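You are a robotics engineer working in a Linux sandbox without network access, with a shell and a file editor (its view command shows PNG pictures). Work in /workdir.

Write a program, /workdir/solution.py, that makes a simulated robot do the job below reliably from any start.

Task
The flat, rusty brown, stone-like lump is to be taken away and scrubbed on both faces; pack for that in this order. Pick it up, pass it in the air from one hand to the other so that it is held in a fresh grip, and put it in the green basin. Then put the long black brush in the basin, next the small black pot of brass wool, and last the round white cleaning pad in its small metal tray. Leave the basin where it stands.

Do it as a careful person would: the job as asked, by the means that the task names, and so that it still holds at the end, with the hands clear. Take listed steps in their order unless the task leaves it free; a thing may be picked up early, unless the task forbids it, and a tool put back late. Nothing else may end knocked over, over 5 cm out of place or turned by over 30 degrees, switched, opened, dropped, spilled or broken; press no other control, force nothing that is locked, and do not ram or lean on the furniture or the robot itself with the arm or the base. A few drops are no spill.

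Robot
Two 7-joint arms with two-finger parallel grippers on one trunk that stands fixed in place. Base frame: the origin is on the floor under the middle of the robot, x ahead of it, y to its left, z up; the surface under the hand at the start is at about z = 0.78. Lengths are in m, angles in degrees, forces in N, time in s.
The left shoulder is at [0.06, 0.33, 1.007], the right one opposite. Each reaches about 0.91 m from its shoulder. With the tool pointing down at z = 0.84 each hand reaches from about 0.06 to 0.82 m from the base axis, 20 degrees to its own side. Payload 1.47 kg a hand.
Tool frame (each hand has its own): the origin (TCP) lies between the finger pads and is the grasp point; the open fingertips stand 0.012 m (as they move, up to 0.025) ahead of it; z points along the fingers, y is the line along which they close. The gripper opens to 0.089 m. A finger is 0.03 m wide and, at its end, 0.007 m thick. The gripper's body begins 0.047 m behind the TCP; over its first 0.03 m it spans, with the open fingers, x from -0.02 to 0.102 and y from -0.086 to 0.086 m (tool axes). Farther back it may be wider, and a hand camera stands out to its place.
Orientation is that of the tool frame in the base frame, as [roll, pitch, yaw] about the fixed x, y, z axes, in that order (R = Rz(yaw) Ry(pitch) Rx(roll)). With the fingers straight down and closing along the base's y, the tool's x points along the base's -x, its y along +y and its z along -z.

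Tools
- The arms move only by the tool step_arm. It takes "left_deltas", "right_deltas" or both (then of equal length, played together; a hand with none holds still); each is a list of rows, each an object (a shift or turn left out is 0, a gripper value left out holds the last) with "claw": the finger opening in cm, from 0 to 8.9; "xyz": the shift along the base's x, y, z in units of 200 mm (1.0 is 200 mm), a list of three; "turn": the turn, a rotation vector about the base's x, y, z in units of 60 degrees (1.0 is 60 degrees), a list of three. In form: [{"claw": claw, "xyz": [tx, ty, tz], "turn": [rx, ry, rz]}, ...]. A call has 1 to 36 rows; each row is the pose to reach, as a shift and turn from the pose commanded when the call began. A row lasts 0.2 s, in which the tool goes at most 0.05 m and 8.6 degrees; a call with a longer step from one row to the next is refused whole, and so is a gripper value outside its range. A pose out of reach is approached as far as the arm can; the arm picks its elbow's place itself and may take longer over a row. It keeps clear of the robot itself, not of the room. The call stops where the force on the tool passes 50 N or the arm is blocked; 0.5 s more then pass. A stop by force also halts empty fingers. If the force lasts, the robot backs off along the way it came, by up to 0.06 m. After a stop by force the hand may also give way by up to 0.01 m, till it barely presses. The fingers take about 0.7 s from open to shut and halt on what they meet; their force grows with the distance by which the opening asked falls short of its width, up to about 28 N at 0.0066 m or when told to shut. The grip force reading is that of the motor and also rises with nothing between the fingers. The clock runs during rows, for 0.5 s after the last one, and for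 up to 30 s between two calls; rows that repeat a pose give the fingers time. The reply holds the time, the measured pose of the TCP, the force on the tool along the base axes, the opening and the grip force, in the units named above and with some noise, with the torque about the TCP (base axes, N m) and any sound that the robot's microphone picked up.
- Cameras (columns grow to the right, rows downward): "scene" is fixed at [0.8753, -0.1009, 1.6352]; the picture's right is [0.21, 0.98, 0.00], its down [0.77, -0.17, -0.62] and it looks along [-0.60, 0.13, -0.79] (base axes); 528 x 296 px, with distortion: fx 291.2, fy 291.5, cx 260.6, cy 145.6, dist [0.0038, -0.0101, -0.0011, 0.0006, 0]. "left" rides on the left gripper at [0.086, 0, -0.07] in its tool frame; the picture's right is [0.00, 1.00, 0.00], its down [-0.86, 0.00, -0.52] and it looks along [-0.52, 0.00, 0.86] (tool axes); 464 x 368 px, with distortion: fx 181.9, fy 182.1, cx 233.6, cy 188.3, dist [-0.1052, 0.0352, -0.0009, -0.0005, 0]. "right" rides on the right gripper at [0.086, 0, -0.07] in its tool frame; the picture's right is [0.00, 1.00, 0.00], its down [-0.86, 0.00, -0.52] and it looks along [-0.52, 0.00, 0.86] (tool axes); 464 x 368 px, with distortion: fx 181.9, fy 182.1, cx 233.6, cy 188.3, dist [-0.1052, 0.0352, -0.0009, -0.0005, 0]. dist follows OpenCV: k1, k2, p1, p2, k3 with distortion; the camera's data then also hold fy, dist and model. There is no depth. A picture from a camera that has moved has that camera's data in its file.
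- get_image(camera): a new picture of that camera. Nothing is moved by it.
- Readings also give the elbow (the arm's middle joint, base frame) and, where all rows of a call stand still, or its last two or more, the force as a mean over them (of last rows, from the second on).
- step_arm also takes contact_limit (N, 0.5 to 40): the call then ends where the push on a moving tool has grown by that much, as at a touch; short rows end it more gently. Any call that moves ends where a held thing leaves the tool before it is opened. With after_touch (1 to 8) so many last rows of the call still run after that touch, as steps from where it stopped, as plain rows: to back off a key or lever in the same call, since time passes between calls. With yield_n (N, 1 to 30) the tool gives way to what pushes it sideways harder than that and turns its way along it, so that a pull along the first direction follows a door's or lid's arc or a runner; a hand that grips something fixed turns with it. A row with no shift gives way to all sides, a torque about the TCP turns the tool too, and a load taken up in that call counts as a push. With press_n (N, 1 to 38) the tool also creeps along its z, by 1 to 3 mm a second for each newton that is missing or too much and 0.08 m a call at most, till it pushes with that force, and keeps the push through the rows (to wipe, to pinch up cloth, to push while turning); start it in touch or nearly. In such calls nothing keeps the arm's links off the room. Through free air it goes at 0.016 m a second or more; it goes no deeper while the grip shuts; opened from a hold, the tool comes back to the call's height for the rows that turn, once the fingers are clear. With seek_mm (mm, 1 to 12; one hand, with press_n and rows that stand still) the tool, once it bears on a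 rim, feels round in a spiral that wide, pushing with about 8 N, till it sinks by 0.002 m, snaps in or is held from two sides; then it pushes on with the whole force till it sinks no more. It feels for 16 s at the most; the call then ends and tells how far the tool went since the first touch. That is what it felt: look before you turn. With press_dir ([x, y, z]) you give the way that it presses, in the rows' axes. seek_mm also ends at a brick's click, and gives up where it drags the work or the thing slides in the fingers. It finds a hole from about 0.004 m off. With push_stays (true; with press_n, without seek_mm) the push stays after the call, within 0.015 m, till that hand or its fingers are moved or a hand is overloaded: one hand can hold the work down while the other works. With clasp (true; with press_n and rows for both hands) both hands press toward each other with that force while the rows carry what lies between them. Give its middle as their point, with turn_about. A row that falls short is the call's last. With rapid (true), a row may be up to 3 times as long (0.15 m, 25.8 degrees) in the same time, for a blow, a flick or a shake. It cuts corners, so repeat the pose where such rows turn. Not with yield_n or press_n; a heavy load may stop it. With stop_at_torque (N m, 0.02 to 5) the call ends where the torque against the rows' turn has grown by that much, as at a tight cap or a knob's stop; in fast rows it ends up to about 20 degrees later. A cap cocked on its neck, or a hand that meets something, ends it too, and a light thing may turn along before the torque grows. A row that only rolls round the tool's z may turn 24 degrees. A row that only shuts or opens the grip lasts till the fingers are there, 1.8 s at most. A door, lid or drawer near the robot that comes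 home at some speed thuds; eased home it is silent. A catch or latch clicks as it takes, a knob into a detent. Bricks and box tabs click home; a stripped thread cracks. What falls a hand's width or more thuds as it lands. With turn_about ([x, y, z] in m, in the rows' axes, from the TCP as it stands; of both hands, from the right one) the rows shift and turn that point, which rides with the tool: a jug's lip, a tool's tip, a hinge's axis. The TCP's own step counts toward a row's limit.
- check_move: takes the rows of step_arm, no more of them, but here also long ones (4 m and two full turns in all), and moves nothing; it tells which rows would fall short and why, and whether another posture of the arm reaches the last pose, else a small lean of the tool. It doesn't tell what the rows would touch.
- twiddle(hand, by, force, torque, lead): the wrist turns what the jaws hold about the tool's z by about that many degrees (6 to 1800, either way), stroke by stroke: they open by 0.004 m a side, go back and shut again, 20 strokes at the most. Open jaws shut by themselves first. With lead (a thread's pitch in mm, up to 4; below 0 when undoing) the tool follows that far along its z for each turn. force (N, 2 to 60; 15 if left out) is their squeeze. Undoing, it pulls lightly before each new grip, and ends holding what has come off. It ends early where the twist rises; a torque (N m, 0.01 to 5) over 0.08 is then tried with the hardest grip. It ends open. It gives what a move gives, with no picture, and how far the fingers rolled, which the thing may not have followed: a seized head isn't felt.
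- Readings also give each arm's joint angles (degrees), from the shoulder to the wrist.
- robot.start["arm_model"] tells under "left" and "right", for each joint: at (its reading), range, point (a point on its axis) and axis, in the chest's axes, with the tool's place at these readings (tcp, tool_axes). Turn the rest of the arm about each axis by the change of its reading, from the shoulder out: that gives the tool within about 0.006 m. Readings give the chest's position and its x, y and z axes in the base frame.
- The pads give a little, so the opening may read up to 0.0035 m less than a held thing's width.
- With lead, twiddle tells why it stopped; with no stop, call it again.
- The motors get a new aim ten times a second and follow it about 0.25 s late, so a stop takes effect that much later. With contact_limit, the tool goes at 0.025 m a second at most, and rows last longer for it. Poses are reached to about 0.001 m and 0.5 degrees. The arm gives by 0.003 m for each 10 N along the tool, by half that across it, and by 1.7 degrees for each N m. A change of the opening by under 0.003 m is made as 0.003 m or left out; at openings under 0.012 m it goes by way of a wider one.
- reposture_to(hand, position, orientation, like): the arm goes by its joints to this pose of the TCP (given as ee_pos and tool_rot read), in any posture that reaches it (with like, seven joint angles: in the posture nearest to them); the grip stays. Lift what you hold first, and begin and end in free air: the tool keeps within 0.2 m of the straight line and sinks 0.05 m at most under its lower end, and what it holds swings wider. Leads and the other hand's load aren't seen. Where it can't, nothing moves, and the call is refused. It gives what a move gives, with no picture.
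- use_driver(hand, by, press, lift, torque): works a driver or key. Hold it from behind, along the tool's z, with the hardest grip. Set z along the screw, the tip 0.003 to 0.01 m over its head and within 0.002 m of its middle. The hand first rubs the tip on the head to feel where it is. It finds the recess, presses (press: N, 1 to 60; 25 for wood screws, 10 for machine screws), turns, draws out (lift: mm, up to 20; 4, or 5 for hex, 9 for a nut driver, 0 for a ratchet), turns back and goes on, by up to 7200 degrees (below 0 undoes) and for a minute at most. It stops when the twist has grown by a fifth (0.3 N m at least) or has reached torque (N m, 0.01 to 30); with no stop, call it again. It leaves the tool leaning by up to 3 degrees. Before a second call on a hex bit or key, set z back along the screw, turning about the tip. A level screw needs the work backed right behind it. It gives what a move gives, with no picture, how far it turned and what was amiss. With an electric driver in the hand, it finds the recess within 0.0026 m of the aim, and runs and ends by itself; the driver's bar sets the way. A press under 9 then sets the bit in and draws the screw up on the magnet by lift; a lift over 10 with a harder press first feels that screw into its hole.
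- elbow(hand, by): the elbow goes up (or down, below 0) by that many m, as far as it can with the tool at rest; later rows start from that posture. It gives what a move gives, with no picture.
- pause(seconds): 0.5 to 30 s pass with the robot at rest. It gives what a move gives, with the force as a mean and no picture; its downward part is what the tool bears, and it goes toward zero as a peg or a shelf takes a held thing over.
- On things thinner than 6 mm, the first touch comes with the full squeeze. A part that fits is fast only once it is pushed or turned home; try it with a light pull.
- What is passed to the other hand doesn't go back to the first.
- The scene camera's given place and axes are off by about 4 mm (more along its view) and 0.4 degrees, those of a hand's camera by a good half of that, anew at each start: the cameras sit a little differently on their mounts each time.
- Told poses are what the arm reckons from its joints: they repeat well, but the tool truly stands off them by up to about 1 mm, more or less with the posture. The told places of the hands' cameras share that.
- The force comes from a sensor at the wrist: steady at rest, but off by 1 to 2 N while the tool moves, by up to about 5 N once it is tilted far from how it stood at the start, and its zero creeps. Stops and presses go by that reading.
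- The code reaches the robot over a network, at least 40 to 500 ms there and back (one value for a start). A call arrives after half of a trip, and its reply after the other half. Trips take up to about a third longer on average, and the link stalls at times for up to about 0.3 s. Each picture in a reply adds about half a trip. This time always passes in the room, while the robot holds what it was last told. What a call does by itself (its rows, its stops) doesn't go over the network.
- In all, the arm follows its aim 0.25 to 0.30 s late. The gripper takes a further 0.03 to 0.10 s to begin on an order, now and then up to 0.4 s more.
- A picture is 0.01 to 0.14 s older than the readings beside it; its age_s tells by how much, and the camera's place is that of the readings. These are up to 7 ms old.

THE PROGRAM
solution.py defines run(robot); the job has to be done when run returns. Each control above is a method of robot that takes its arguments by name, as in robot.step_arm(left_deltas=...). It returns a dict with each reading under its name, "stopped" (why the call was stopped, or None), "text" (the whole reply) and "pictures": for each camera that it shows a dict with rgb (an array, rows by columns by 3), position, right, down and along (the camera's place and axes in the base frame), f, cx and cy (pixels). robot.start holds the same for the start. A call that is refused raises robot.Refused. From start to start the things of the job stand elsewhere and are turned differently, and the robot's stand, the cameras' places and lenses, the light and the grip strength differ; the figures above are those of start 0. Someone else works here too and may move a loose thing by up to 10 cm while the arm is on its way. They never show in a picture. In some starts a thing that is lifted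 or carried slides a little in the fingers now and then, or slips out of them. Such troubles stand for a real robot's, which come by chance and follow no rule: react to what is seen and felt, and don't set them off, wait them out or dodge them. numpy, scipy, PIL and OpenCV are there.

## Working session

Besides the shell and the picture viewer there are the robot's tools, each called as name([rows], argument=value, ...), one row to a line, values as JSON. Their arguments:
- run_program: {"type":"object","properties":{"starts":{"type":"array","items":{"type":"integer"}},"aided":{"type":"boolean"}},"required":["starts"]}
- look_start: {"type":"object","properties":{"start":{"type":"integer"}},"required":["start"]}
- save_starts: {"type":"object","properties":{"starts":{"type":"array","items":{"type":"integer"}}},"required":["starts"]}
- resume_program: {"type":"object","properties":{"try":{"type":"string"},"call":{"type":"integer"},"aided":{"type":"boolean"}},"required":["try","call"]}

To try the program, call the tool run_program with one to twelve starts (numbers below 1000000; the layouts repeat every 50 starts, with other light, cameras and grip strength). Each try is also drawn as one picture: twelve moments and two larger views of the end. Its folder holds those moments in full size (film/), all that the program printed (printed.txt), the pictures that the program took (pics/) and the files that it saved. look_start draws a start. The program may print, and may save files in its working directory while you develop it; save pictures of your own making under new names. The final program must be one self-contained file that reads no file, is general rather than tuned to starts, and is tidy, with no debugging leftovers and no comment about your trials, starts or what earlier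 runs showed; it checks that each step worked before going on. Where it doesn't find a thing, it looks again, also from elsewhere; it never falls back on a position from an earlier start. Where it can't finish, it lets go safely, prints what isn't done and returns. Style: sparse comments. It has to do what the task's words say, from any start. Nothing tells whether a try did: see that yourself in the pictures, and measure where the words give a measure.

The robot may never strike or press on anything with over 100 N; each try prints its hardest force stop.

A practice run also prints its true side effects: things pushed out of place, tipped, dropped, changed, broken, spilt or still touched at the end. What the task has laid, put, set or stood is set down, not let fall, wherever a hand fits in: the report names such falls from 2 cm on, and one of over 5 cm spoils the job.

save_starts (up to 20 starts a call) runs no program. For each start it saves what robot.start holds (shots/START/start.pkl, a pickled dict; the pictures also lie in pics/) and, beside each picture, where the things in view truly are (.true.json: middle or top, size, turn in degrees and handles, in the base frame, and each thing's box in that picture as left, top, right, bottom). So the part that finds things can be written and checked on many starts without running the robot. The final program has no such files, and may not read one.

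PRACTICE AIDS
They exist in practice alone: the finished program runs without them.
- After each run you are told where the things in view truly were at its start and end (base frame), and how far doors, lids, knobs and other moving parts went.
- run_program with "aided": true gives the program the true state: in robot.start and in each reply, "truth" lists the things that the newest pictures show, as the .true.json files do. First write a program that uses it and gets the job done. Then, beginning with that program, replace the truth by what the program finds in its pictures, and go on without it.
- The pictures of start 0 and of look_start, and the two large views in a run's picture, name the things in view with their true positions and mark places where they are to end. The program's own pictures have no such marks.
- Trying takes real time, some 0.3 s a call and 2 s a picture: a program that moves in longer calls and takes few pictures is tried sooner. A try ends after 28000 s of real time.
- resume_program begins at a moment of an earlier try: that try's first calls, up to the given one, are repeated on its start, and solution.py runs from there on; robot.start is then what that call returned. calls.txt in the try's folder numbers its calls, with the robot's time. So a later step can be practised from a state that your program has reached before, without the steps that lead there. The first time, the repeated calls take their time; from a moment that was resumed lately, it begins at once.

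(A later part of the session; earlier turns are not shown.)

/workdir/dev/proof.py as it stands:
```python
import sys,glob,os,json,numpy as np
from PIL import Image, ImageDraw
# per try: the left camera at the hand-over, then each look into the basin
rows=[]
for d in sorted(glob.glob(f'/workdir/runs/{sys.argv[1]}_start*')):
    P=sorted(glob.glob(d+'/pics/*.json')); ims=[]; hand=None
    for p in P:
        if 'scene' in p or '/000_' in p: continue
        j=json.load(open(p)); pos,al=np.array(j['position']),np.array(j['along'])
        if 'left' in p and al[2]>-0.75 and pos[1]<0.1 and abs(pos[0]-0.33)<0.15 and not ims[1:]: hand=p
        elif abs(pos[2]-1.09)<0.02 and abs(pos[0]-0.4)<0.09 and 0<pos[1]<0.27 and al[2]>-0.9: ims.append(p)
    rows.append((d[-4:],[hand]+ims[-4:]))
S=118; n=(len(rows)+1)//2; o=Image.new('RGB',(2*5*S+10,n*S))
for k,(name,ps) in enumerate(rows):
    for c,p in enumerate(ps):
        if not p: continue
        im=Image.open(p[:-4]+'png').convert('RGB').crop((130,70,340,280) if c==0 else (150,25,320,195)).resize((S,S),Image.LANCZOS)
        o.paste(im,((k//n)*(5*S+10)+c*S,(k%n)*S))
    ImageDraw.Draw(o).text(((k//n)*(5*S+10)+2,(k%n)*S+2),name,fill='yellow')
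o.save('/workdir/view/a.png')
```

View /workdir/view/b.png

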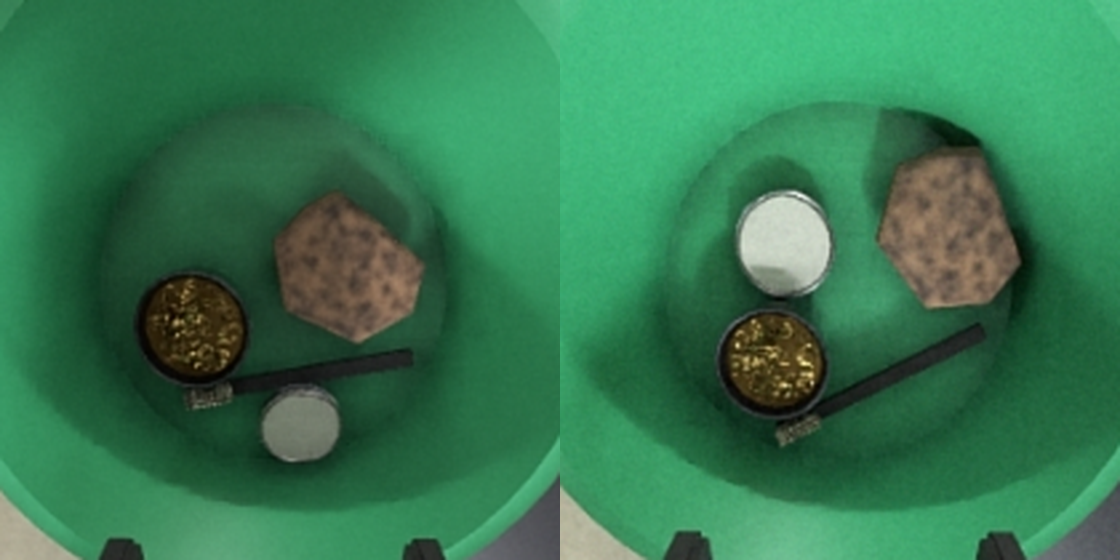

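View /workdir/runs/071_start1091/film.png

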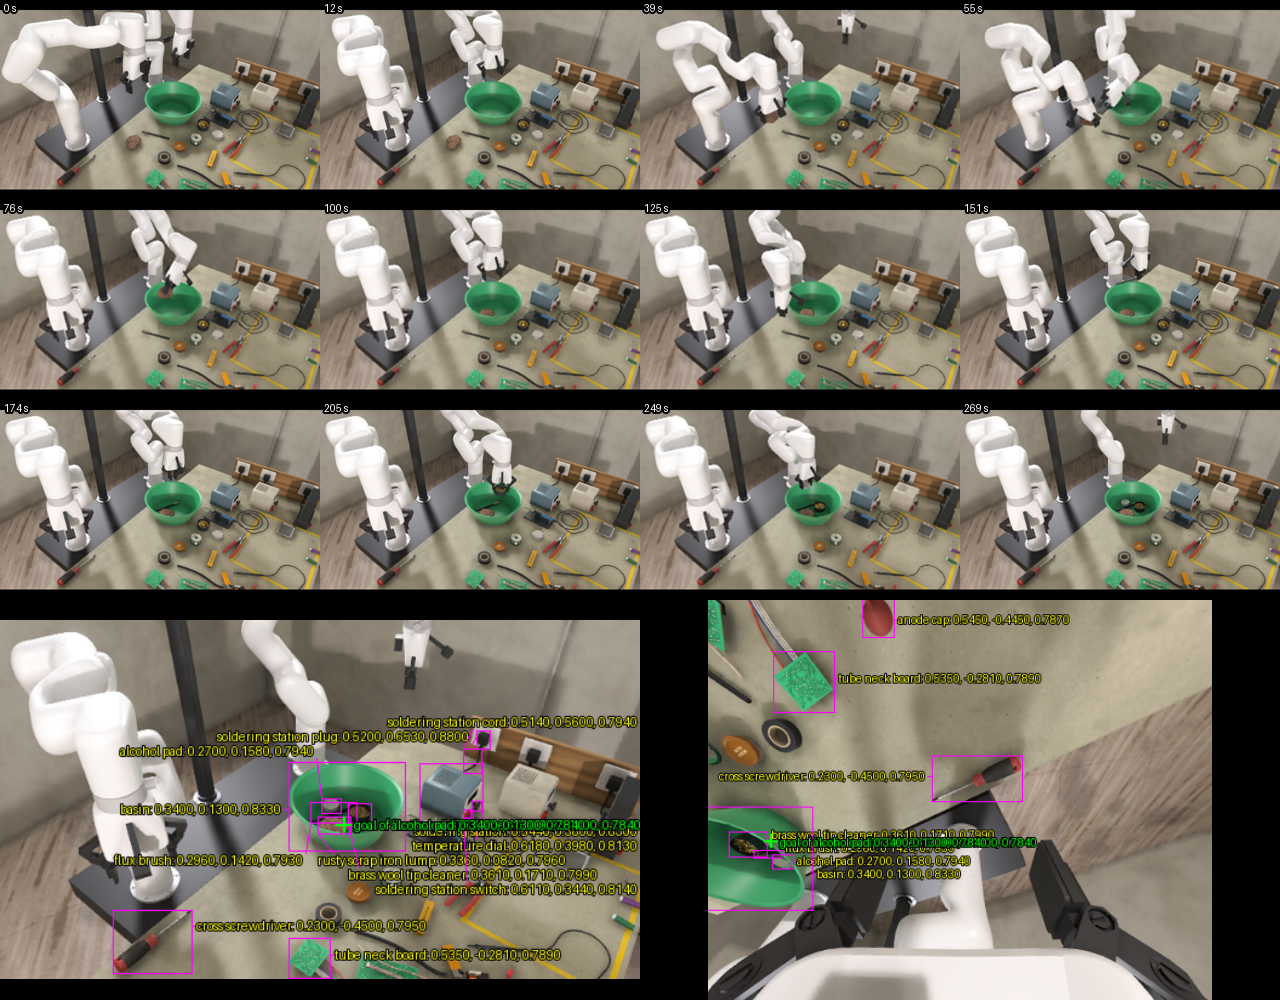

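run_program(starts=[1093,1095,1096,1097,1098,1099,1100,1101,1102,1103,1105,1106])

```text
start 1093: the program ran to its end; ended at 330 s after 140 calls; force stops 0; side effects: none; picture: runs/072_start1093/film.png
truly, at the start (base frame, m): rusty scrap iron lump middle [0.367, -0.142, 0.792], turned -174.0 degrees; basin top [0.34, 0.13, 0.784], turned 90.0 degrees; flux brush middle [0.62, -0.015, 0.789], turned 94.0 degrees; brass wool tip cleaner middle [0.54, 0.13, 0.795], turned 90.0 degrees; alcohol pad middle [0.652, 0.147, 0.787], turned -170.0 degrees; basin middle [0.34, 0.13, 0.833], turned 90.0 degrees; lid middle [0.52, -0.07, 0.798], turned 90.0 degrees; insulating tape middle [0.5, -0.165, 0.789], turned 90.0 degrees; rosin tin middle [0.52, -0.07, 0.79], turned 90.0 degrees; solder reel middle [0.566, 0.027, 0.794], turned 70.0 degrees; soldering station middle [0.544, 0.38, 0.83], turned 90.0 degrees; soldering iron middle [0.573, 0.23, 0.825], turned -180.0 degrees; tube neck board middle [0.535, -0.281, 0.789], turned 90.0 degrees
truly, at the end (base frame, m): rusty scrap iron lump middle [0.341, 0.076, 0.796], turned 28.0 degrees; basin top [0.34, 0.13, 0.784], turned 90.0 degrees; flux brush middle [0.285, 0.134, 0.793], turned 85.0 degrees; brass wool tip cleaner middle [0.338, 0.179, 0.799], turned 54.0 degrees; alcohol pad middle [0.411, 0.147, 0.791], turned 75.0 degrees; cross screwdriver middle [0.23, -0.45, 0.795], turned 90.0 degrees; soldering station plug middle [0.52, 0.653, 0.88], turned 0.0 degrees; soldering station middle [0.544, 0.38, 0.83], turned 90.0 degrees; soldering station cord middle [0.514, 0.56, 0.794]; anode cap middle [0.545, -0.445, 0.787], turned 90.0 degrees; temperature dial middle [0.619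, 0.398, 0.813], turned to 0.0 degrees (shut 0.0, open 270.0); tube neck board middle [0.535, -0.281, 0.789], turned 90.0 degrees; soldering station switch middle [0.611, 0.344, 0.814], turned to -12.0 degrees (shut -12.0, open 12.0); basin middle [0.34, 0.13, 0.833], turned 90.0 degrees
truly, parts that move: temperature dial turns from 0 (shut) to 270 (open) degrees: 0 at the start, 0 to 0 on the way, 0 at the end; soldering station switch turns from -12 (shut) to 12 (open) degrees: -12 at the start, -12 to -12 on the way, -12 at the end
All four things are in the basin.

start 1095: the program ran to its end; ended at 288 s after 127 calls; force stops 0; side effects: none; picture: runs/072_start1095/film.png
truly, at the start (base frame, m): rusty scrap iron lump middle [0.425, -0.325, 0.792], turned -180.0 degrees; basin top [0.39, 0.13, 0.784], turned 90.0 degrees; flux brush middle [0.67, -0.015, 0.789], turned 94.0 degrees; brass wool tip cleaner middle [0.59, 0.13, 0.795], turned 90.0 degrees; alcohol pad middle [0.672, 0.119, 0.787], turned -95.0 degrees; basin middle [0.39, 0.13, 0.833], turned 90.0 degrees; insulating tape middle [0.55, -0.165, 0.789], turned 90.0 degrees; lid middle [0.57, -0.07, 0.798], turned 90.0 degrees; rosin tin middle [0.57, -0.07, 0.79], turned 90.0 degrees; soldering iron middle [0.623, 0.23, 0.825], turned -180.0 degrees; tube neck board middle [0.585, -0.281, 0.789], turned 90.0 degrees; soldering station middle [0.594, 0.38, 0.83], turned 90.0 degrees
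truly, at the end (base frame, m): rusty scrap iron lump middle [0.393, 0.078, 0.796], turned 32.0 degrees; basin top [0.39, 0.13, 0.784], turned 90.0 degrees; flux brush middle [0.334, 0.131, 0.793], turned 89.0 degrees; brass wool tip cleaner middle [0.391, 0.179, 0.799], turned 61.0 degrees; alcohol pad middle [0.463, 0.141, 0.791], turned 122.0 degrees; cross screwdriver middle [0.28, -0.45, 0.795], turned 90.0 degrees; soldering station plug middle [0.57, 0.653, 0.88], turned 0.0 degrees; soldering station middle [0.594, 0.38, 0.83], turned 90.0 degrees; soldering station cord middle [0.564, 0.56, 0.794]; basin middle [0.39, 0.13, 0.833], turned 90.0 degrees; tube neck board middle [0.585, -0.281, 0.789], turned 90.0 degrees
truly, parts that move: soldering station switch turns from -12 (shut) to 12 (open) degrees: -12 at the start, -12 to -12 on the way, -12 at the end; temperature dial turns from 0 (shut) to 270 (open) degrees: 0 at the start, 0 to 0 on the way, 0 at the end; lighter lever slides from 0 (shut) to 3 (open) mm: -0 at the start, -0 to -0 on the way, -0 at the end
the pot of brass wool slipped from the left hand; fetching it again
All four things are in the basin.

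start 1096: the program ran to its end; ended at 276 s after 114 calls; force stops 0; side effects: none; picture: runs/072_start1096/film.png
truly, at the start (base frame, m): rusty scrap iron lump middle [0.287, -0.135, 0.792], turned -170.0 degrees; basin top [0.39, 0.13, 0.784], turned 90.0 degrees; flux brush middle [0.67, -0.015, 0.789], turned 94.0 degrees; brass wool tip cleaner middle [0.59, 0.13, 0.795], turned 90.0 degrees; alcohol pad middle [0.675, 0.14, 0.787], turned 90.0 degrees; basin middle [0.39, 0.13, 0.833], turned 90.0 degrees; lid middle [0.57, -0.07, 0.798], turned 90.0 degrees; insulating tape middle [0.55, -0.165, 0.789], turned 90.0 degrees; soldering station middle [0.594, 0.38, 0.83], turned 90.0 degrees
truly, at the end (base frame, m): rusty scrap iron lump middle [0.387, 0.082, 0.796], turned -26.0 degrees; basin top [0.39, 0.13, 0.784], turned 90.0 degrees; flux brush middle [0.338, 0.143, 0.793], turned 79.0 degrees; brass wool tip cleaner middle [0.4, 0.18, 0.799], turned 39.0 degrees; alcohol pad middle [0.459, 0.126, 0.791], turned -31.0 degrees; cross screwdriver middle [0.28, -0.45, 0.795], turned 90.0 degrees; soldering station plug middle [0.57, 0.653, 0.88], turned 0.0 degrees; soldering station middle [0.594, 0.38, 0.83], turned 90.0 degrees; soldering station cord middle [0.564, 0.56, 0.794]; anode cap middle [0.595, -0.445, 0.787], turned 90.0 degrees; basin middle [0.39, 0.13, 0.833], turned 90.0 degrees; tube neck board middle [0.585, -0.281, 0.789], turned 90.0 degrees
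truly, parts that move: soldering station switch turns from -12 (shut) to 12 (open) degrees: -12 at the start, -12 to -12 on the way, -12 at the end; temperature dial turns from 0 (shut) to 270 (open) degrees: 0 at the start, 0 to 0 on the way, 0 at the end
All four things are in the basin.

start 1097: the program ran to its end; ended at 270 s after 110 calls; force stops 0; side effects: none; picture: runs/072_start1097/film.png
truly, at the start (base frame, m): rusty scrap iron lump middle [0.264, -0.12, 0.792], turned -59.0 degrees; basin top [0.34, 0.18, 0.784], turned 90.0 degrees; flux brush middle [0.62, 0.035, 0.789], turned 94.0 degrees; brass wool tip cleaner middle [0.54, 0.18, 0.795], turned 90.0 degrees; alcohol pad middle [0.625, 0.19, 0.787], turned 90.0 degrees; basin middle [0.34, 0.18, 0.833], turned 90.0 degrees; lid middle [0.52, -0.02, 0.798], turned 90.0 degrees; insulating tape middle [0.5, -0.115, 0.789], turned 90.0 degrees; rosin tin middle [0.52, -0.02, 0.79], turned 90.0 degrees; tube neck board middle [0.535, -0.231, 0.789], turned 90.0 degrees; solder reel middle [0.566, 0.077, 0.794], turned 70.0 degrees
truly, at the end (base frame, m): rusty scrap iron lump middle [0.342, 0.128, 0.796], turned -144.0 degrees; basin top [0.34, 0.18, 0.784], turned 90.0 degrees; flux brush middle [0.289, 0.188, 0.793], turned 82.0 degrees; brass wool tip cleaner middle [0.337, 0.229, 0.799], turned 82.0 degrees; alcohol pad middle [0.411, 0.193, 0.791], turned -18.0 degrees; cross screwdriver middle [0.23, -0.4, 0.795], turned 90.0 degrees; soldering station middle [0.544, 0.43, 0.83], turned 90.0 degrees; soldering station cord middle [0.514, 0.61, 0.794]; anode cap middle [0.545, -0.395, 0.787], turned 90.0 degrees; basin middle [0.34, 0.18, 0.833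], turned 90.0 degrees; degaussing lead middle [0.599, -0.506, 0.8]; soldering iron middle [0.573, 0.28, 0.825], turned -180.0 degrees; tube neck board middle [0.535, -0.231, 0.789], turned 90.0 degrees
truly, parts that move: soldering station switch turns from -12 (shut) to 12 (open) degrees: -12 at the start, -12 to -12 on the way, -12 at the end; temperature dial turns from 0 (shut) to 270 (open) degrees: 0 at the start, 0 to 0 on the way, 0 at the end
All four things are in the basin.

start 1098: the program ran to its end; ended at 290 s after 111 calls; force stops 0; side effects: none; picture: runs/072_start1098/film.png
truly, at the start (base frame, m): rusty scrap iron lump middle [0.268, -0.237, 0.792], turned 5.0 degrees; basin top [0.34, 0.13, 0.784], turned 90.0 degrees; flux brush middle [0.62, -0.015, 0.789], turned 94.0 degrees; brass wool tip cleaner middle [0.54, 0.13, 0.795], turned 90.0 degrees; alcohol pad middle [0.657, 0.125, 0.787], turned 129.0 degrees; insulating tape middle [0.5, -0.165, 0.789], turned 90.0 degrees; lid middle [0.52, -0.07, 0.798], turned 90.0 degrees; rosin tin middle [0.52, -0.07, 0.79], turned 90.0 degrees; basin middle [0.34, 0.13, 0.833], turned 90.0 degrees; tube neck board middle [0.535, -0.281, 0.789], turned 90.0 degrees; soldering station middle [0.544, 0.38, 0.83], turned 90.0 degrees; soldering iron middle [0.573, 0.23, 0.825], turned -180.0 degrees; solder reel middle [0.566, 0.028, 0.794], turned 70.0 degrees; soldering iron stand middle [0.58, 0.23, 0.807], turned 90.0 degrees; soldering station switch middle [0.611, 0.344, 0.814], turned to -12.0 degrees (shut -12.0, open 12.0)
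truly, at the end (base frame, m): rusty scrap iron lump middle [0.344, 0.085, 0.796], turned -141.0 degrees; basin top [0.34, 0.13, 0.784], turned 90.0 degrees; flux brush middle [0.291, 0.136, 0.793], turned 85.0 degrees; brass wool tip cleaner middle [0.337, 0.18, 0.799], turned 53.0 degrees; alcohol pad middle [0.41, 0.143, 0.791], turned -6.0 degrees; cross screwdriver middle [0.23, -0.45, 0.795], turned 90.0 degrees; soldering station middle [0.544, 0.38, 0.83], turned 90.0 degrees; soldering station cord middle [0.514, 0.56, 0.794]; anode cap middle [0.545, -0.445, 0.787], turned 90.0 degrees; degaussing lead middle [0.599, -0.556, 0.8]; tube screw middle [0.571, -0.682, 0.837], turned 99.0 degrees; tube neck board middle [0.535, -0.281, 0.789], turned 90.0 degrees; soldering station switch middle [0.611, 0.344, 0.814], turned to -12.0 degrees (shut -12.0, open 12.0); basin middle [0.34, 0.13, 0.833], turned 90.0 degrees
truly, parts that move: soldering station switch turns from -12 (shut) to 12 (open) degrees: -12 at the start, -12 to -12 on the way, -12 at the end; lighter lever slides from 0 (shut) to 3 (open) mm: -0 at the start, -0 to -0 on the way, -0 at the end; temperature dial turns from 0 (shut) to 270 (open) degrees: 0 at the start, 0 to 0 on the way, 0 at the end
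All four things are in the basin.

start 1099: the program ran to its end; ended at 265 s after 112 calls; force stops 0; side effects: none; picture: runs/072_start1099/film.png
truly, at the start (base frame, m): rusty scrap iron lump middle [0.381, -0.123, 0.792], turned -142.0 degrees; basin top [0.39, 0.13, 0.784], turned 90.0 degrees; flux brush middle [0.67, -0.015, 0.789], turned 94.0 degrees; brass wool tip cleaner middle [0.59, 0.13, 0.795], turned 90.0 degrees; alcohol pad middle [0.702, 0.123, 0.787], turned 86.0 degrees; lid middle [0.57, -0.07, 0.798], turned 90.0 degrees; basin middle [0.39, 0.13, 0.833], turned 90.0 degrees; insulating tape middle [0.55, -0.165, 0.789], turned 90.0 degrees; rosin tin middle [0.57, -0.07, 0.79], turned 90.0 degrees; solder reel middle [0.616, 0.027, 0.794], turned 70.0 degrees; tube neck board middle [0.585, -0.281, 0.789], turned 90.0 degrees
truly, at the end (base frame, m): rusty scrap iron lump middle [0.391, 0.075, 0.796], turned 36.0 degrees; basin top [0.39, 0.13, 0.784], turned 90.0 degrees; flux brush middle [0.335, 0.13, 0.793], turned 89.0 degrees; brass wool tip cleaner middle [0.387, 0.18, 0.799], turned 49.0 degrees; alcohol pad middle [0.452, 0.127, 0.791], turned -35.0 degrees; cross screwdriver middle [0.28, -0.45, 0.795], turned 90.0 degrees; soldering station plug middle [0.57, 0.653, 0.88], turned 0.0 degrees; soldering station middle [0.594, 0.38, 0.83], turned 90.0 degrees; soldering station cord middle [0.564, 0.56, 0.794]; anode cap middle [0.595, -0.445, 0.787], turned 90.0 degrees; basin middle [0.39, 0.13, 0.833], turned 90.0 degrees; tube neck board middle [0.585, -0.281, 0.789], turned 90.0 degrees
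truly, parts that move: soldering station switch turns from -12 (shut) to 12 (open) degrees: -12 at the start, -12 to -12 on the way, -12 at the end; temperature dial turns from 0 (shut) to 270 (open) degrees: 0 at the start, 0 to 0 on the way, 0 at the end
All four things are in the basin.

start 1100: the program ran to its end; ended at 290 s after 112 calls; force stops 0; side effects: none; picture: runs/072_start1100/film.png
truly, at the start (base frame, m): rusty scrap iron lump middle [0.309, -0.211, 0.792], turned -61.0 degrees; basin top [0.34, 0.13, 0.784], turned 90.0 degrees; flux brush middle [0.62, -0.015, 0.789], turned 94.0 degrees; brass wool tip cleaner middle [0.54, 0.13, 0.795], turned 90.0 degrees; alcohol pad middle [0.616, 0.123, 0.787], turned 86.0 degrees; basin middle [0.34, 0.13, 0.833], turned 90.0 degrees; lid middle [0.52, -0.07, 0.798], turned 90.0 degrees; soldering iron middle [0.573, 0.23, 0.825], turned -180.0 degrees; insulating tape middle [0.5, -0.165, 0.789], turned 90.0 degrees; rosin tin middle [0.52, -0.07, 0.79], turned 90.0 degrees; soldering station middle [0.544, 0.38, 0.83], turned 90.0 degrees; soldering iron stand middle [0.58, 0.23, 0.807], turned 90.0 degrees; solder reel middle [0.566, 0.027, 0.794], turned 70.0 degrees; tube neck board middle [0.535, -0.281, 0.789], turned 90.0 degrees; soldering station switch middle [0.611, 0.344, 0.814], turned to -12.0 degrees (shut -12.0, open 12.0)
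truly, at the end (base frame, m): rusty scrap iron lump middle [0.344, 0.083, 0.796], turned -143.0 degrees; basin top [0.34, 0.13, 0.784], turned 90.0 degrees; flux brush middle [0.29, 0.136, 0.793], turned 85.0 degrees; brass wool tip cleaner middle [0.341, 0.178, 0.799], turned 54.0 degrees; alcohol pad middle [0.411, 0.143, 0.791], turned -60.0 degrees; cross screwdriver middle [0.23, -0.45, 0.795], turned 90.0 degrees; soldering station plug middle [0.52, 0.653, 0.88], turned 0.0 degrees; soldering station middle [0.544, 0.38, 0.83], turned 90.0 degrees; soldering station cord middle [0.514, 0.56, 0.794]; anode cap middle [0.545, -0.445, 0.787], turned 90.0 degrees; temperature dial middle [0.619, 0.398, 0.813], turned to 0.0 degrees (shut 0.0, open 270.0); tube neck board middle [0.535, -0.281, 0.789], turned 90.0 degrees; soldering station switch middle [0.611, 0.344, 0.814], turned to -12.0 degrees (shut -12.0, open 12.0); basin middle [0.34, 0.13, 0.833], turned 90.0 degrees
truly, parts that move: soldering station switch turns from -12 (shut) to 12 (open) degrees: -12 at the start, -12 to -12 on the way, -12 at the end; temperature dial turns from 0 (shut) to 270 (open) degrees: 0 at the start, 0 to 0 on the way, 0 at the end; lighter lever slides from 0 (shut) to 3 (open) mm: -0 at the start, -0 to -0 on the way, -0 at the end
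All four things are in the basin.

start 1101: the program ran to its end; ended at 286 s after 112 calls; force stops 0; side effects: none; picture: runs/072_start1101/film.png
truly, at the start (base frame, m): rusty scrap iron lump middle [0.38, -0.234, 0.792], turned -173.0 degrees; basin top [0.34, 0.13, 0.784], turned 90.0 degrees; flux brush middle [0.62, -0.015, 0.789], turned 94.0 degrees; brass wool tip cleaner middle [0.54, 0.13, 0.795], turned 90.0 degrees; alcohol pad middle [0.649, 0.125, 0.787], turned -25.0 degrees; basin middle [0.34, 0.13, 0.833], turned 90.0 degrees; insulating tape middle [0.5, -0.165, 0.789], turned 90.0 degrees; lid middle [0.52, -0.07, 0.798], turned 90.0 degrees; rosin tin middle [0.52, -0.07, 0.79], turned 90.0 degrees; tube neck board middle [0.535, -0.281, 0.789], turned 90.0 degrees; solder reel middle [0.566, 0.027, 0.794], turned 70.0 degrees; soldering iron middle [0.573, 0.23, 0.825], turned -180.0 degrees; soldering station middle [0.544, 0.38, 0.83], turned 90.0 degrees; soldering iron stand middle [0.58, 0.23, 0.807], turned 90.0 degrees
truly, at the end (base frame, m): rusty scrap iron lump middle [0.342, 0.079, 0.796], turned 35.0 degrees; basin top [0.34, 0.13, 0.784], turned 90.0 degrees; flux brush middle [0.295, 0.137, 0.793], turned 75.0 degrees; brass wool tip cleaner middle [0.354, 0.179, 0.799], turned 75.0 degrees; alcohol pad middle [0.411, 0.122, 0.791], turned 167.0 degrees; cross screwdriver middle [0.23, -0.45, 0.795], turned 90.0 degrees; soldering station plug middle [0.52, 0.653, 0.88], turned 0.0 degrees; soldering station middle [0.544, 0.38, 0.83], turned 90.0 degrees; soldering station cord middle [0.514, 0.56, 0.794]; anode cap middle [0.545, -0.445, 0.787], turned 90.0 degrees; temperature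 dial middle [0.619, 0.398, 0.813], turned to 0.0 degrees (shut 0.0, open 270.0); tube neck board middle [0.535, -0.281, 0.789], turned 90.0 degrees; soldering station switch middle [0.611, 0.344, 0.814], turned to -12.0 degrees (shut -12.0, open 12.0); basin middle [0.34, 0.13, 0.833], turned 90.0 degrees
truly, parts that move: temperature dial turns from 0 (shut) to 270 (open) degrees: 0 at the start, 0 to 0 on the way, 0 at the end; soldering station switch turns from -12 (shut) to 12 (open) degrees: -12 at the start, -12 to -12 on the way, -12 at the end; lighter lever slides from 0 (shut) to 3 (open) mm: -0 at the start, -0 to -0 on the way, -0 at the end
All four things are in the basin.

start 1102: the program ran to its end; ended at 318 s after 134 calls; force stops 0; side effects: none; picture: runs/072_start1102/film.png
truly, at the start (base frame, m): rusty scrap iron lump middle [0.29, -0.208, 0.792], turned 68.0 degrees; basin top [0.34, 0.13, 0.784], turned 90.0 degrees; flux brush middle [0.62, -0.015, 0.789], turned 94.0 degrees; brass wool tip cleaner middle [0.54, 0.13, 0.795], turned 90.0 degrees; alcohol pad middle [0.64, 0.127, 0.787], turned 41.0 degrees; basin middle [0.34, 0.13, 0.833], turned 90.0 degrees; lid middle [0.52, -0.07, 0.798], turned 90.0 degrees; insulating tape middle [0.5, -0.165, 0.789], turned 90.0 degrees; soldering iron middle [0.573, 0.23, 0.825], turned -180.0 degrees; rosin tin middle [0.52, -0.07, 0.79], turned 90.0 degrees; soldering station middle [0.544, 0.38, 0.83], turned 90.0 degrees; soldering iron stand middle [0.58, 0.23, 0.807], turned 90.0 degrees; solder reel middle [0.566, 0.027, 0.794], turned 70.0 degrees; tube neck board middle [0.535, -0.281, 0.789], turned 90.0 degrees; soldering station switch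 middle [0.611, 0.344, 0.814], turned to -12.0 degrees (shut -12.0, open 12.0)
truly, at the end (base frame, m): rusty scrap iron lump middle [0.346, 0.085, 0.796], turned -143.0 degrees; basin top [0.34, 0.13, 0.784], turned 90.0 degrees; flux brush middle [0.291, 0.135, 0.793], turned 85.0 degrees; brass wool tip cleaner middle [0.339, 0.178, 0.799], turned 55.0 degrees; alcohol pad middle [0.41, 0.143, 0.791], turned -107.0 degrees; cross screwdriver middle [0.23, -0.45, 0.795], turned 90.0 degrees; soldering station plug middle [0.52, 0.653, 0.88], turned 0.0 degrees; soldering station middle [0.544, 0.38, 0.83], turned 90.0 degrees; soldering station cord middle [0.514, 0.56, 0.794]; anode cap middle [0.545, -0.445, 0.787], turned 90.0 degrees; temperature dial middle [0.619, 0.398, 0.813], turned to 0.0 degrees (shut 0.0, open 270.0); tube neck board middle [0.535, -0.281, 0.789], turned 90.0 degrees; soldering station switch middle [0.611, 0.344, 0.814], turned to -12.0 degrees (shut -12.0, open 12.0); basin middle [0.34, 0.13, 0.833], turned 90.0 degrees
truly, parts that move: soldering station switch turns from -12 (shut) to 12 (open) degrees: -12 at the start, -12 to -12 on the way, -12 at the end; temperature dial turns from 0 (shut) to 270 (open) degrees: 0 at the start, 0 to 0 on the way, 0 at the end; lighter lever slides from 0 (shut) to 3 (open) mm: -0 at the start, -0 to -0 on the way, -0 at the end
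the pot of brass wool slipped from the left hand; fetching it again
All four things are in the basin.

start 1103: the program ran to its end; ended at 298 s after 127 calls; force stops 0; side effects: none; picture: runs/072_start1103/film.png
truly, at the start (base frame, m): rusty scrap iron lump middle [0.295, -0.236, 0.792], turned 25.0 degrees; basin top [0.34, 0.13, 0.784], turned 90.0 degrees; flux brush middle [0.62, -0.015, 0.789], turned 94.0 degrees; brass wool tip cleaner middle [0.54, 0.13, 0.795], turned 90.0 degrees; alcohol pad middle [0.642, 0.141, 0.787], turned -15.0 degrees; basin middle [0.34, 0.13, 0.833], turned 90.0 degrees; insulating tape middle [0.5, -0.165, 0.789], turned 90.0 degrees; lid middle [0.52, -0.07, 0.798], turned 90.0 degrees; rosin tin middle [0.52, -0.07, 0.79], turned 90.0 degrees; tube neck board middle [0.535, -0.281, 0.789], turned 90.0 degrees; soldering iron middle [0.573, 0.23, 0.825], turned -180.0 degrees; solder reel middle [0.566, 0.027, 0.794], turned 70.0 degrees; soldering station middle [0.544, 0.38, 0.83], turned 90.0 degrees; soldering iron stand middle [0.58, 0.23, 0.807], turned 90.0 degrees
truly, at the end (base frame, m): rusty scrap iron lump middle [0.341, 0.08, 0.796], turned -138.0 degrees; basin top [0.34, 0.13, 0.784], turned 90.0 degrees; flux brush middle [0.287, 0.133, 0.793], turned 84.0 degrees; brass wool tip cleaner middle [0.339, 0.177, 0.799], turned 44.0 degrees; alcohol pad middle [0.406, 0.14, 0.791], turned -131.0 degrees; cross screwdriver middle [0.23, -0.45, 0.795], turned 90.0 degrees; soldering station plug middle [0.52, 0.653, 0.88], turned 0.0 degrees; soldering station middle [0.544, 0.38, 0.83], turned 90.0 degrees; soldering station cord middle [0.514, 0.56, 0.794]; anode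 cap middle [0.545, -0.445, 0.787], turned 90.0 degrees; degaussing lead middle [0.599, -0.556, 0.8]; temperature dial middle [0.619, 0.398, 0.813], turned to 0.0 degrees (shut 0.0, open 270.0); tube neck board middle [0.535, -0.281, 0.789], turned 90.0 degrees; soldering station switch middle [0.611, 0.344, 0.814], turned to -12.0 degrees (shut -12.0, open 12.0); basin middle [0.34, 0.13, 0.833], turned 90.0 degrees
truly, parts that move: temperature dial turns from 0 (shut) to 270 (open) degrees: 0 at the start, 0 to 0 on the way, 0 at the end; soldering station switch turns from -12 (shut) to 12 (open) degrees: -12 at the start, -12 to -12 on the way, -12 at the end
the rusty lump slipped from the right hand; fetching it again
All four things are in the basin.

start 1105: the program ran to its end; ended at 527 s after 211 calls; force stops 0; side effects: none; picture: runs/072_start1105/film.png
truly, at the start (base frame, m): rusty scrap iron lump middle [0.337, -0.314, 0.792], turned 149.0 degrees; basin top [0.34, 0.13, 0.784], turned 90.0 degrees; flux brush middle [0.333, -0.141, 0.789], turned -171.0 degrees; brass wool tip cleaner middle [0.54, 0.13, 0.795], turned 90.0 degrees; alcohol pad middle [0.655, 0.133, 0.787], turned -164.0 degrees; basin middle [0.34, 0.13, 0.833], turned 90.0 degrees; insulating tape middle [0.5, -0.165, 0.789], turned 90.0 degrees; lid middle [0.52, -0.07, 0.798], turned 90.0 degrees; rosin tin middle [0.52, -0.07, 0.79], turned 90.0 degrees; tube neck board middle [0.535, -0.281, 0.789], turned 90.0 degrees; soldering iron middle [0.573, 0.23, 0.825], turned -180.0 degrees; solder reel middle [0.566, 0.028, 0.794], turned 70.0 degrees
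truly, at the end (base frame, m): rusty scrap iron lump middle [0.339, 0.077, 0.796], turned 34.0 degrees; basin top [0.34, 0.13, 0.784], turned 90.0 degrees; flux brush middle [0.287, 0.136, 0.793], turned 85.0 degrees; brass wool tip cleaner middle [0.337, 0.182, 0.799], turned 33.0 degrees; alcohol pad middle [0.402, 0.128, 0.791], turned 84.0 degrees; cross screwdriver middle [0.23, -0.45, 0.795], turned 90.0 degrees; soldering station plug middle [0.52, 0.653, 0.88], turned 0.0 degrees; soldering station middle [0.544, 0.38, 0.83], turned 90.0 degrees; soldering station cord middle [0.514, 0.56, 0.794]; anode cap middle [0.545, -0.445, 0.787], turned 90.0 degrees; temperature dial middle [0.618, 0.398, 0.813], turned to 0.0 degrees (shut 0.0, open 270.0); tube neck board middle [0.535, -0.281, 0.789], turned 90.0 degrees; soldering station switch middle [0.611, 0.344, 0.814], turned to -12.0 degrees (shut -12.0, open 12.0); basin middle [0.34, 0.13, 0.833], turned 90.0 degrees
truly, parts that move: temperature dial turns from 0 (shut) to 270 (open) degrees: 0 at the start, 0 to 0 on the way, 0 at the end; soldering station switch turns from -12 (shut) to 12 (open) degrees: -12 at the start, -12 to -12 on the way, -12 at the end
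the rusty lump slipped from the right hand; fetching it again
the rusty lump slipped from the right hand; fetching it again
the rusty lump slipped from the right hand; fetching it again
the rusty lump slipped from the right hand; fetching it again
the black brush slipped from the left hand; fetching it again
the pot of brass wool slipped from the left hand; fetching it again
All four things are in the basin.

start 1106: the program ran to its end; ended at 280 s after 111 calls; force stops 0; side effects: none; picture: runs/072_start1106/film.png
truly, at the start (base frame, m): rusty scrap iron lump middle [0.352, -0.345, 0.792], turned -56.0 degrees; basin top [0.34, 0.13, 0.784], turned 90.0 degrees; flux brush middle [0.62, -0.015, 0.789], turned 94.0 degrees; brass wool tip cleaner middle [0.54, 0.13, 0.795], turned 90.0 degrees; alcohol pad middle [0.625, 0.14, 0.787], turned 90.0 degrees; basin middle [0.34, 0.13, 0.833], turned 90.0 degrees; insulating tape middle [0.5, -0.165, 0.789], turned 90.0 degrees; soldering iron middle [0.573, 0.23, 0.825], turned -180.0 degrees; lid middle [0.52, -0.07, 0.798], turned 90.0 degrees; soldering station middle [0.544, 0.38, 0.83], turned 90.0 degrees; rosin tin middle [0.52, -0.07, 0.79], turned 90.0 degrees; soldering iron stand middle [0.58, 0.23, 0.807], turned 90.0 degrees; tube neck board middle [0.535, -0.281, 0.789], turned 90.0 degrees; solder reel middle [0.566, 0.028, 0.794], turned 70.0 degrees; soldering station switch middle [0.611, 0.344, 0.814], turned to -12.0 degrees (shut -12.0, open 12.0)
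truly, at the end (base frame, m): rusty scrap iron lump middle [0.342, 0.083, 0.796], turned -140.0 degrees; basin top [0.34, 0.13, 0.784], turned 90.0 degrees; flux brush middle [0.288, 0.135, 0.793], turned 85.0 degrees; brass wool tip cleaner middle [0.338, 0.179, 0.799], turned 84.0 degrees; alcohol pad middle [0.405, 0.143, 0.791], turned -26.0 degrees; cross screwdriver middle [0.23, -0.45, 0.795], turned 90.0 degrees; soldering station plug middle [0.52, 0.653, 0.88], turned 0.0 degrees; soldering station middle [0.544, 0.38, 0.83], turned 90.0 degrees; soldering station cord middle [0.514, 0.56, 0.794]; anode cap middle [0.545, -0.445, 0.787], turned 90.0 degrees; degaussing lead middle [0.599, -0.556, 0.8]; tube screw middle [0.571, -0.682, 0.837], turned 99.0 degrees; temperature dial middle [0.618, 0.398, 0.813], turned to 0.0 degrees (shut 0.0, open 270.0); tube neck board middle [0.535, -0.281, 0.789], turned 90.0 degrees; soldering station switch middle [0.611, 0.344, 0.814], turned to -12.0 degrees (shut -12.0, open 12.0); basin middle [0.34, 0.13, 0.833], turned 90.0 degrees
truly, parts that move: soldering station switch turns from -12 (shut) to 12 (open) degrees: -12 at the start, -12 to -12 on the way, -12 at the end; temperature dial turns from 0 (shut) to 270 (open) degrees: 0 at the start, 0 to 0 on the way, 0 at the end; lighter lever slides from 0 (shut) to 3 (open) mm: -0 at the start, -0 to -0 on the way, -0 at the end
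All four things are in the basin.
```

```bash
cd /workdir/dev; python proof.py 072; cmp ../solution.py final_v4.py && echo same; for d in /workdir/runs/07[012]_start*; do n=$(grep -c slipped $d/printed.txt); [ $n -gt 0 ] && echo "$(basename $d) $n"; done; cat /workdir/runs/07[012]_start*/printed.txt | sort | uniq -c; grep -n "#" ../solution.py | cut -c1-140
```

```text
same
070_start1077 2
070_start1078 1
070_start1082 1
070_start1119 4
071_start1080 1
071_start1084 1
072_start1095 1
072_start1102 1
072_start1103 1
072_start1105 6
     36 All four things are in the basin.
      1 the basin was pushed 1.9 cm aside; drawing it back
      1 the black brush slipped from the left hand; fetching it again
      3 the cleaning pad slipped from the left hand; fetching it again
      5 the pot of brass wool slipped from the left hand; fetching it again
     10 the rusty lump slipped from the right hand; fetching it again
25:# ---------------------------------------------------------------- geometry
171:# ---------------------------------------------------------------- pictures
336:# ---------------------------------------------------------------- the things
485:    touch = 13.0  # more than its weight, so that a jolt in the fingers doesn't pass for a touch
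494:    # Where jaws hold it in balance: the bearing of a straight side, the shift along that side, and a cost.
605:    # For each roll: the handle's width and height, and how far aside of it the bristles stand.
607:    # Places along it with their costs. The flat handle gives little hold, so the pads best take in some bristles.
726:        # On the bench it has to be told from cables, in the basin only from shadows.
816:# ---------------------------------------------------------------- moving
867:    FOLDED, STRETCHED = 0.13, 0.641  # short of straight, where the elbow would sag toward the basin
1058:# ---------------------------------------------------------------- the job
1183:    # -- looking
1269:    # -- picking
1408:    # -- passing the lump
1487:    # -- putting down
```

View /workdir/view/a.png

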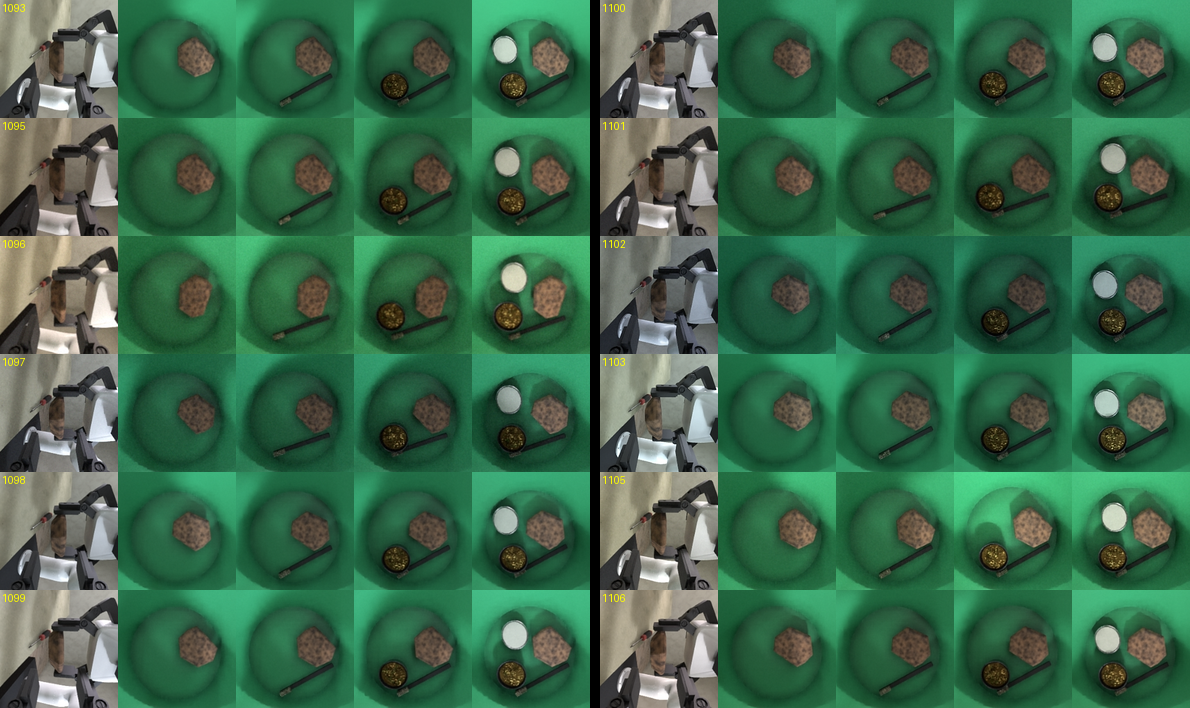

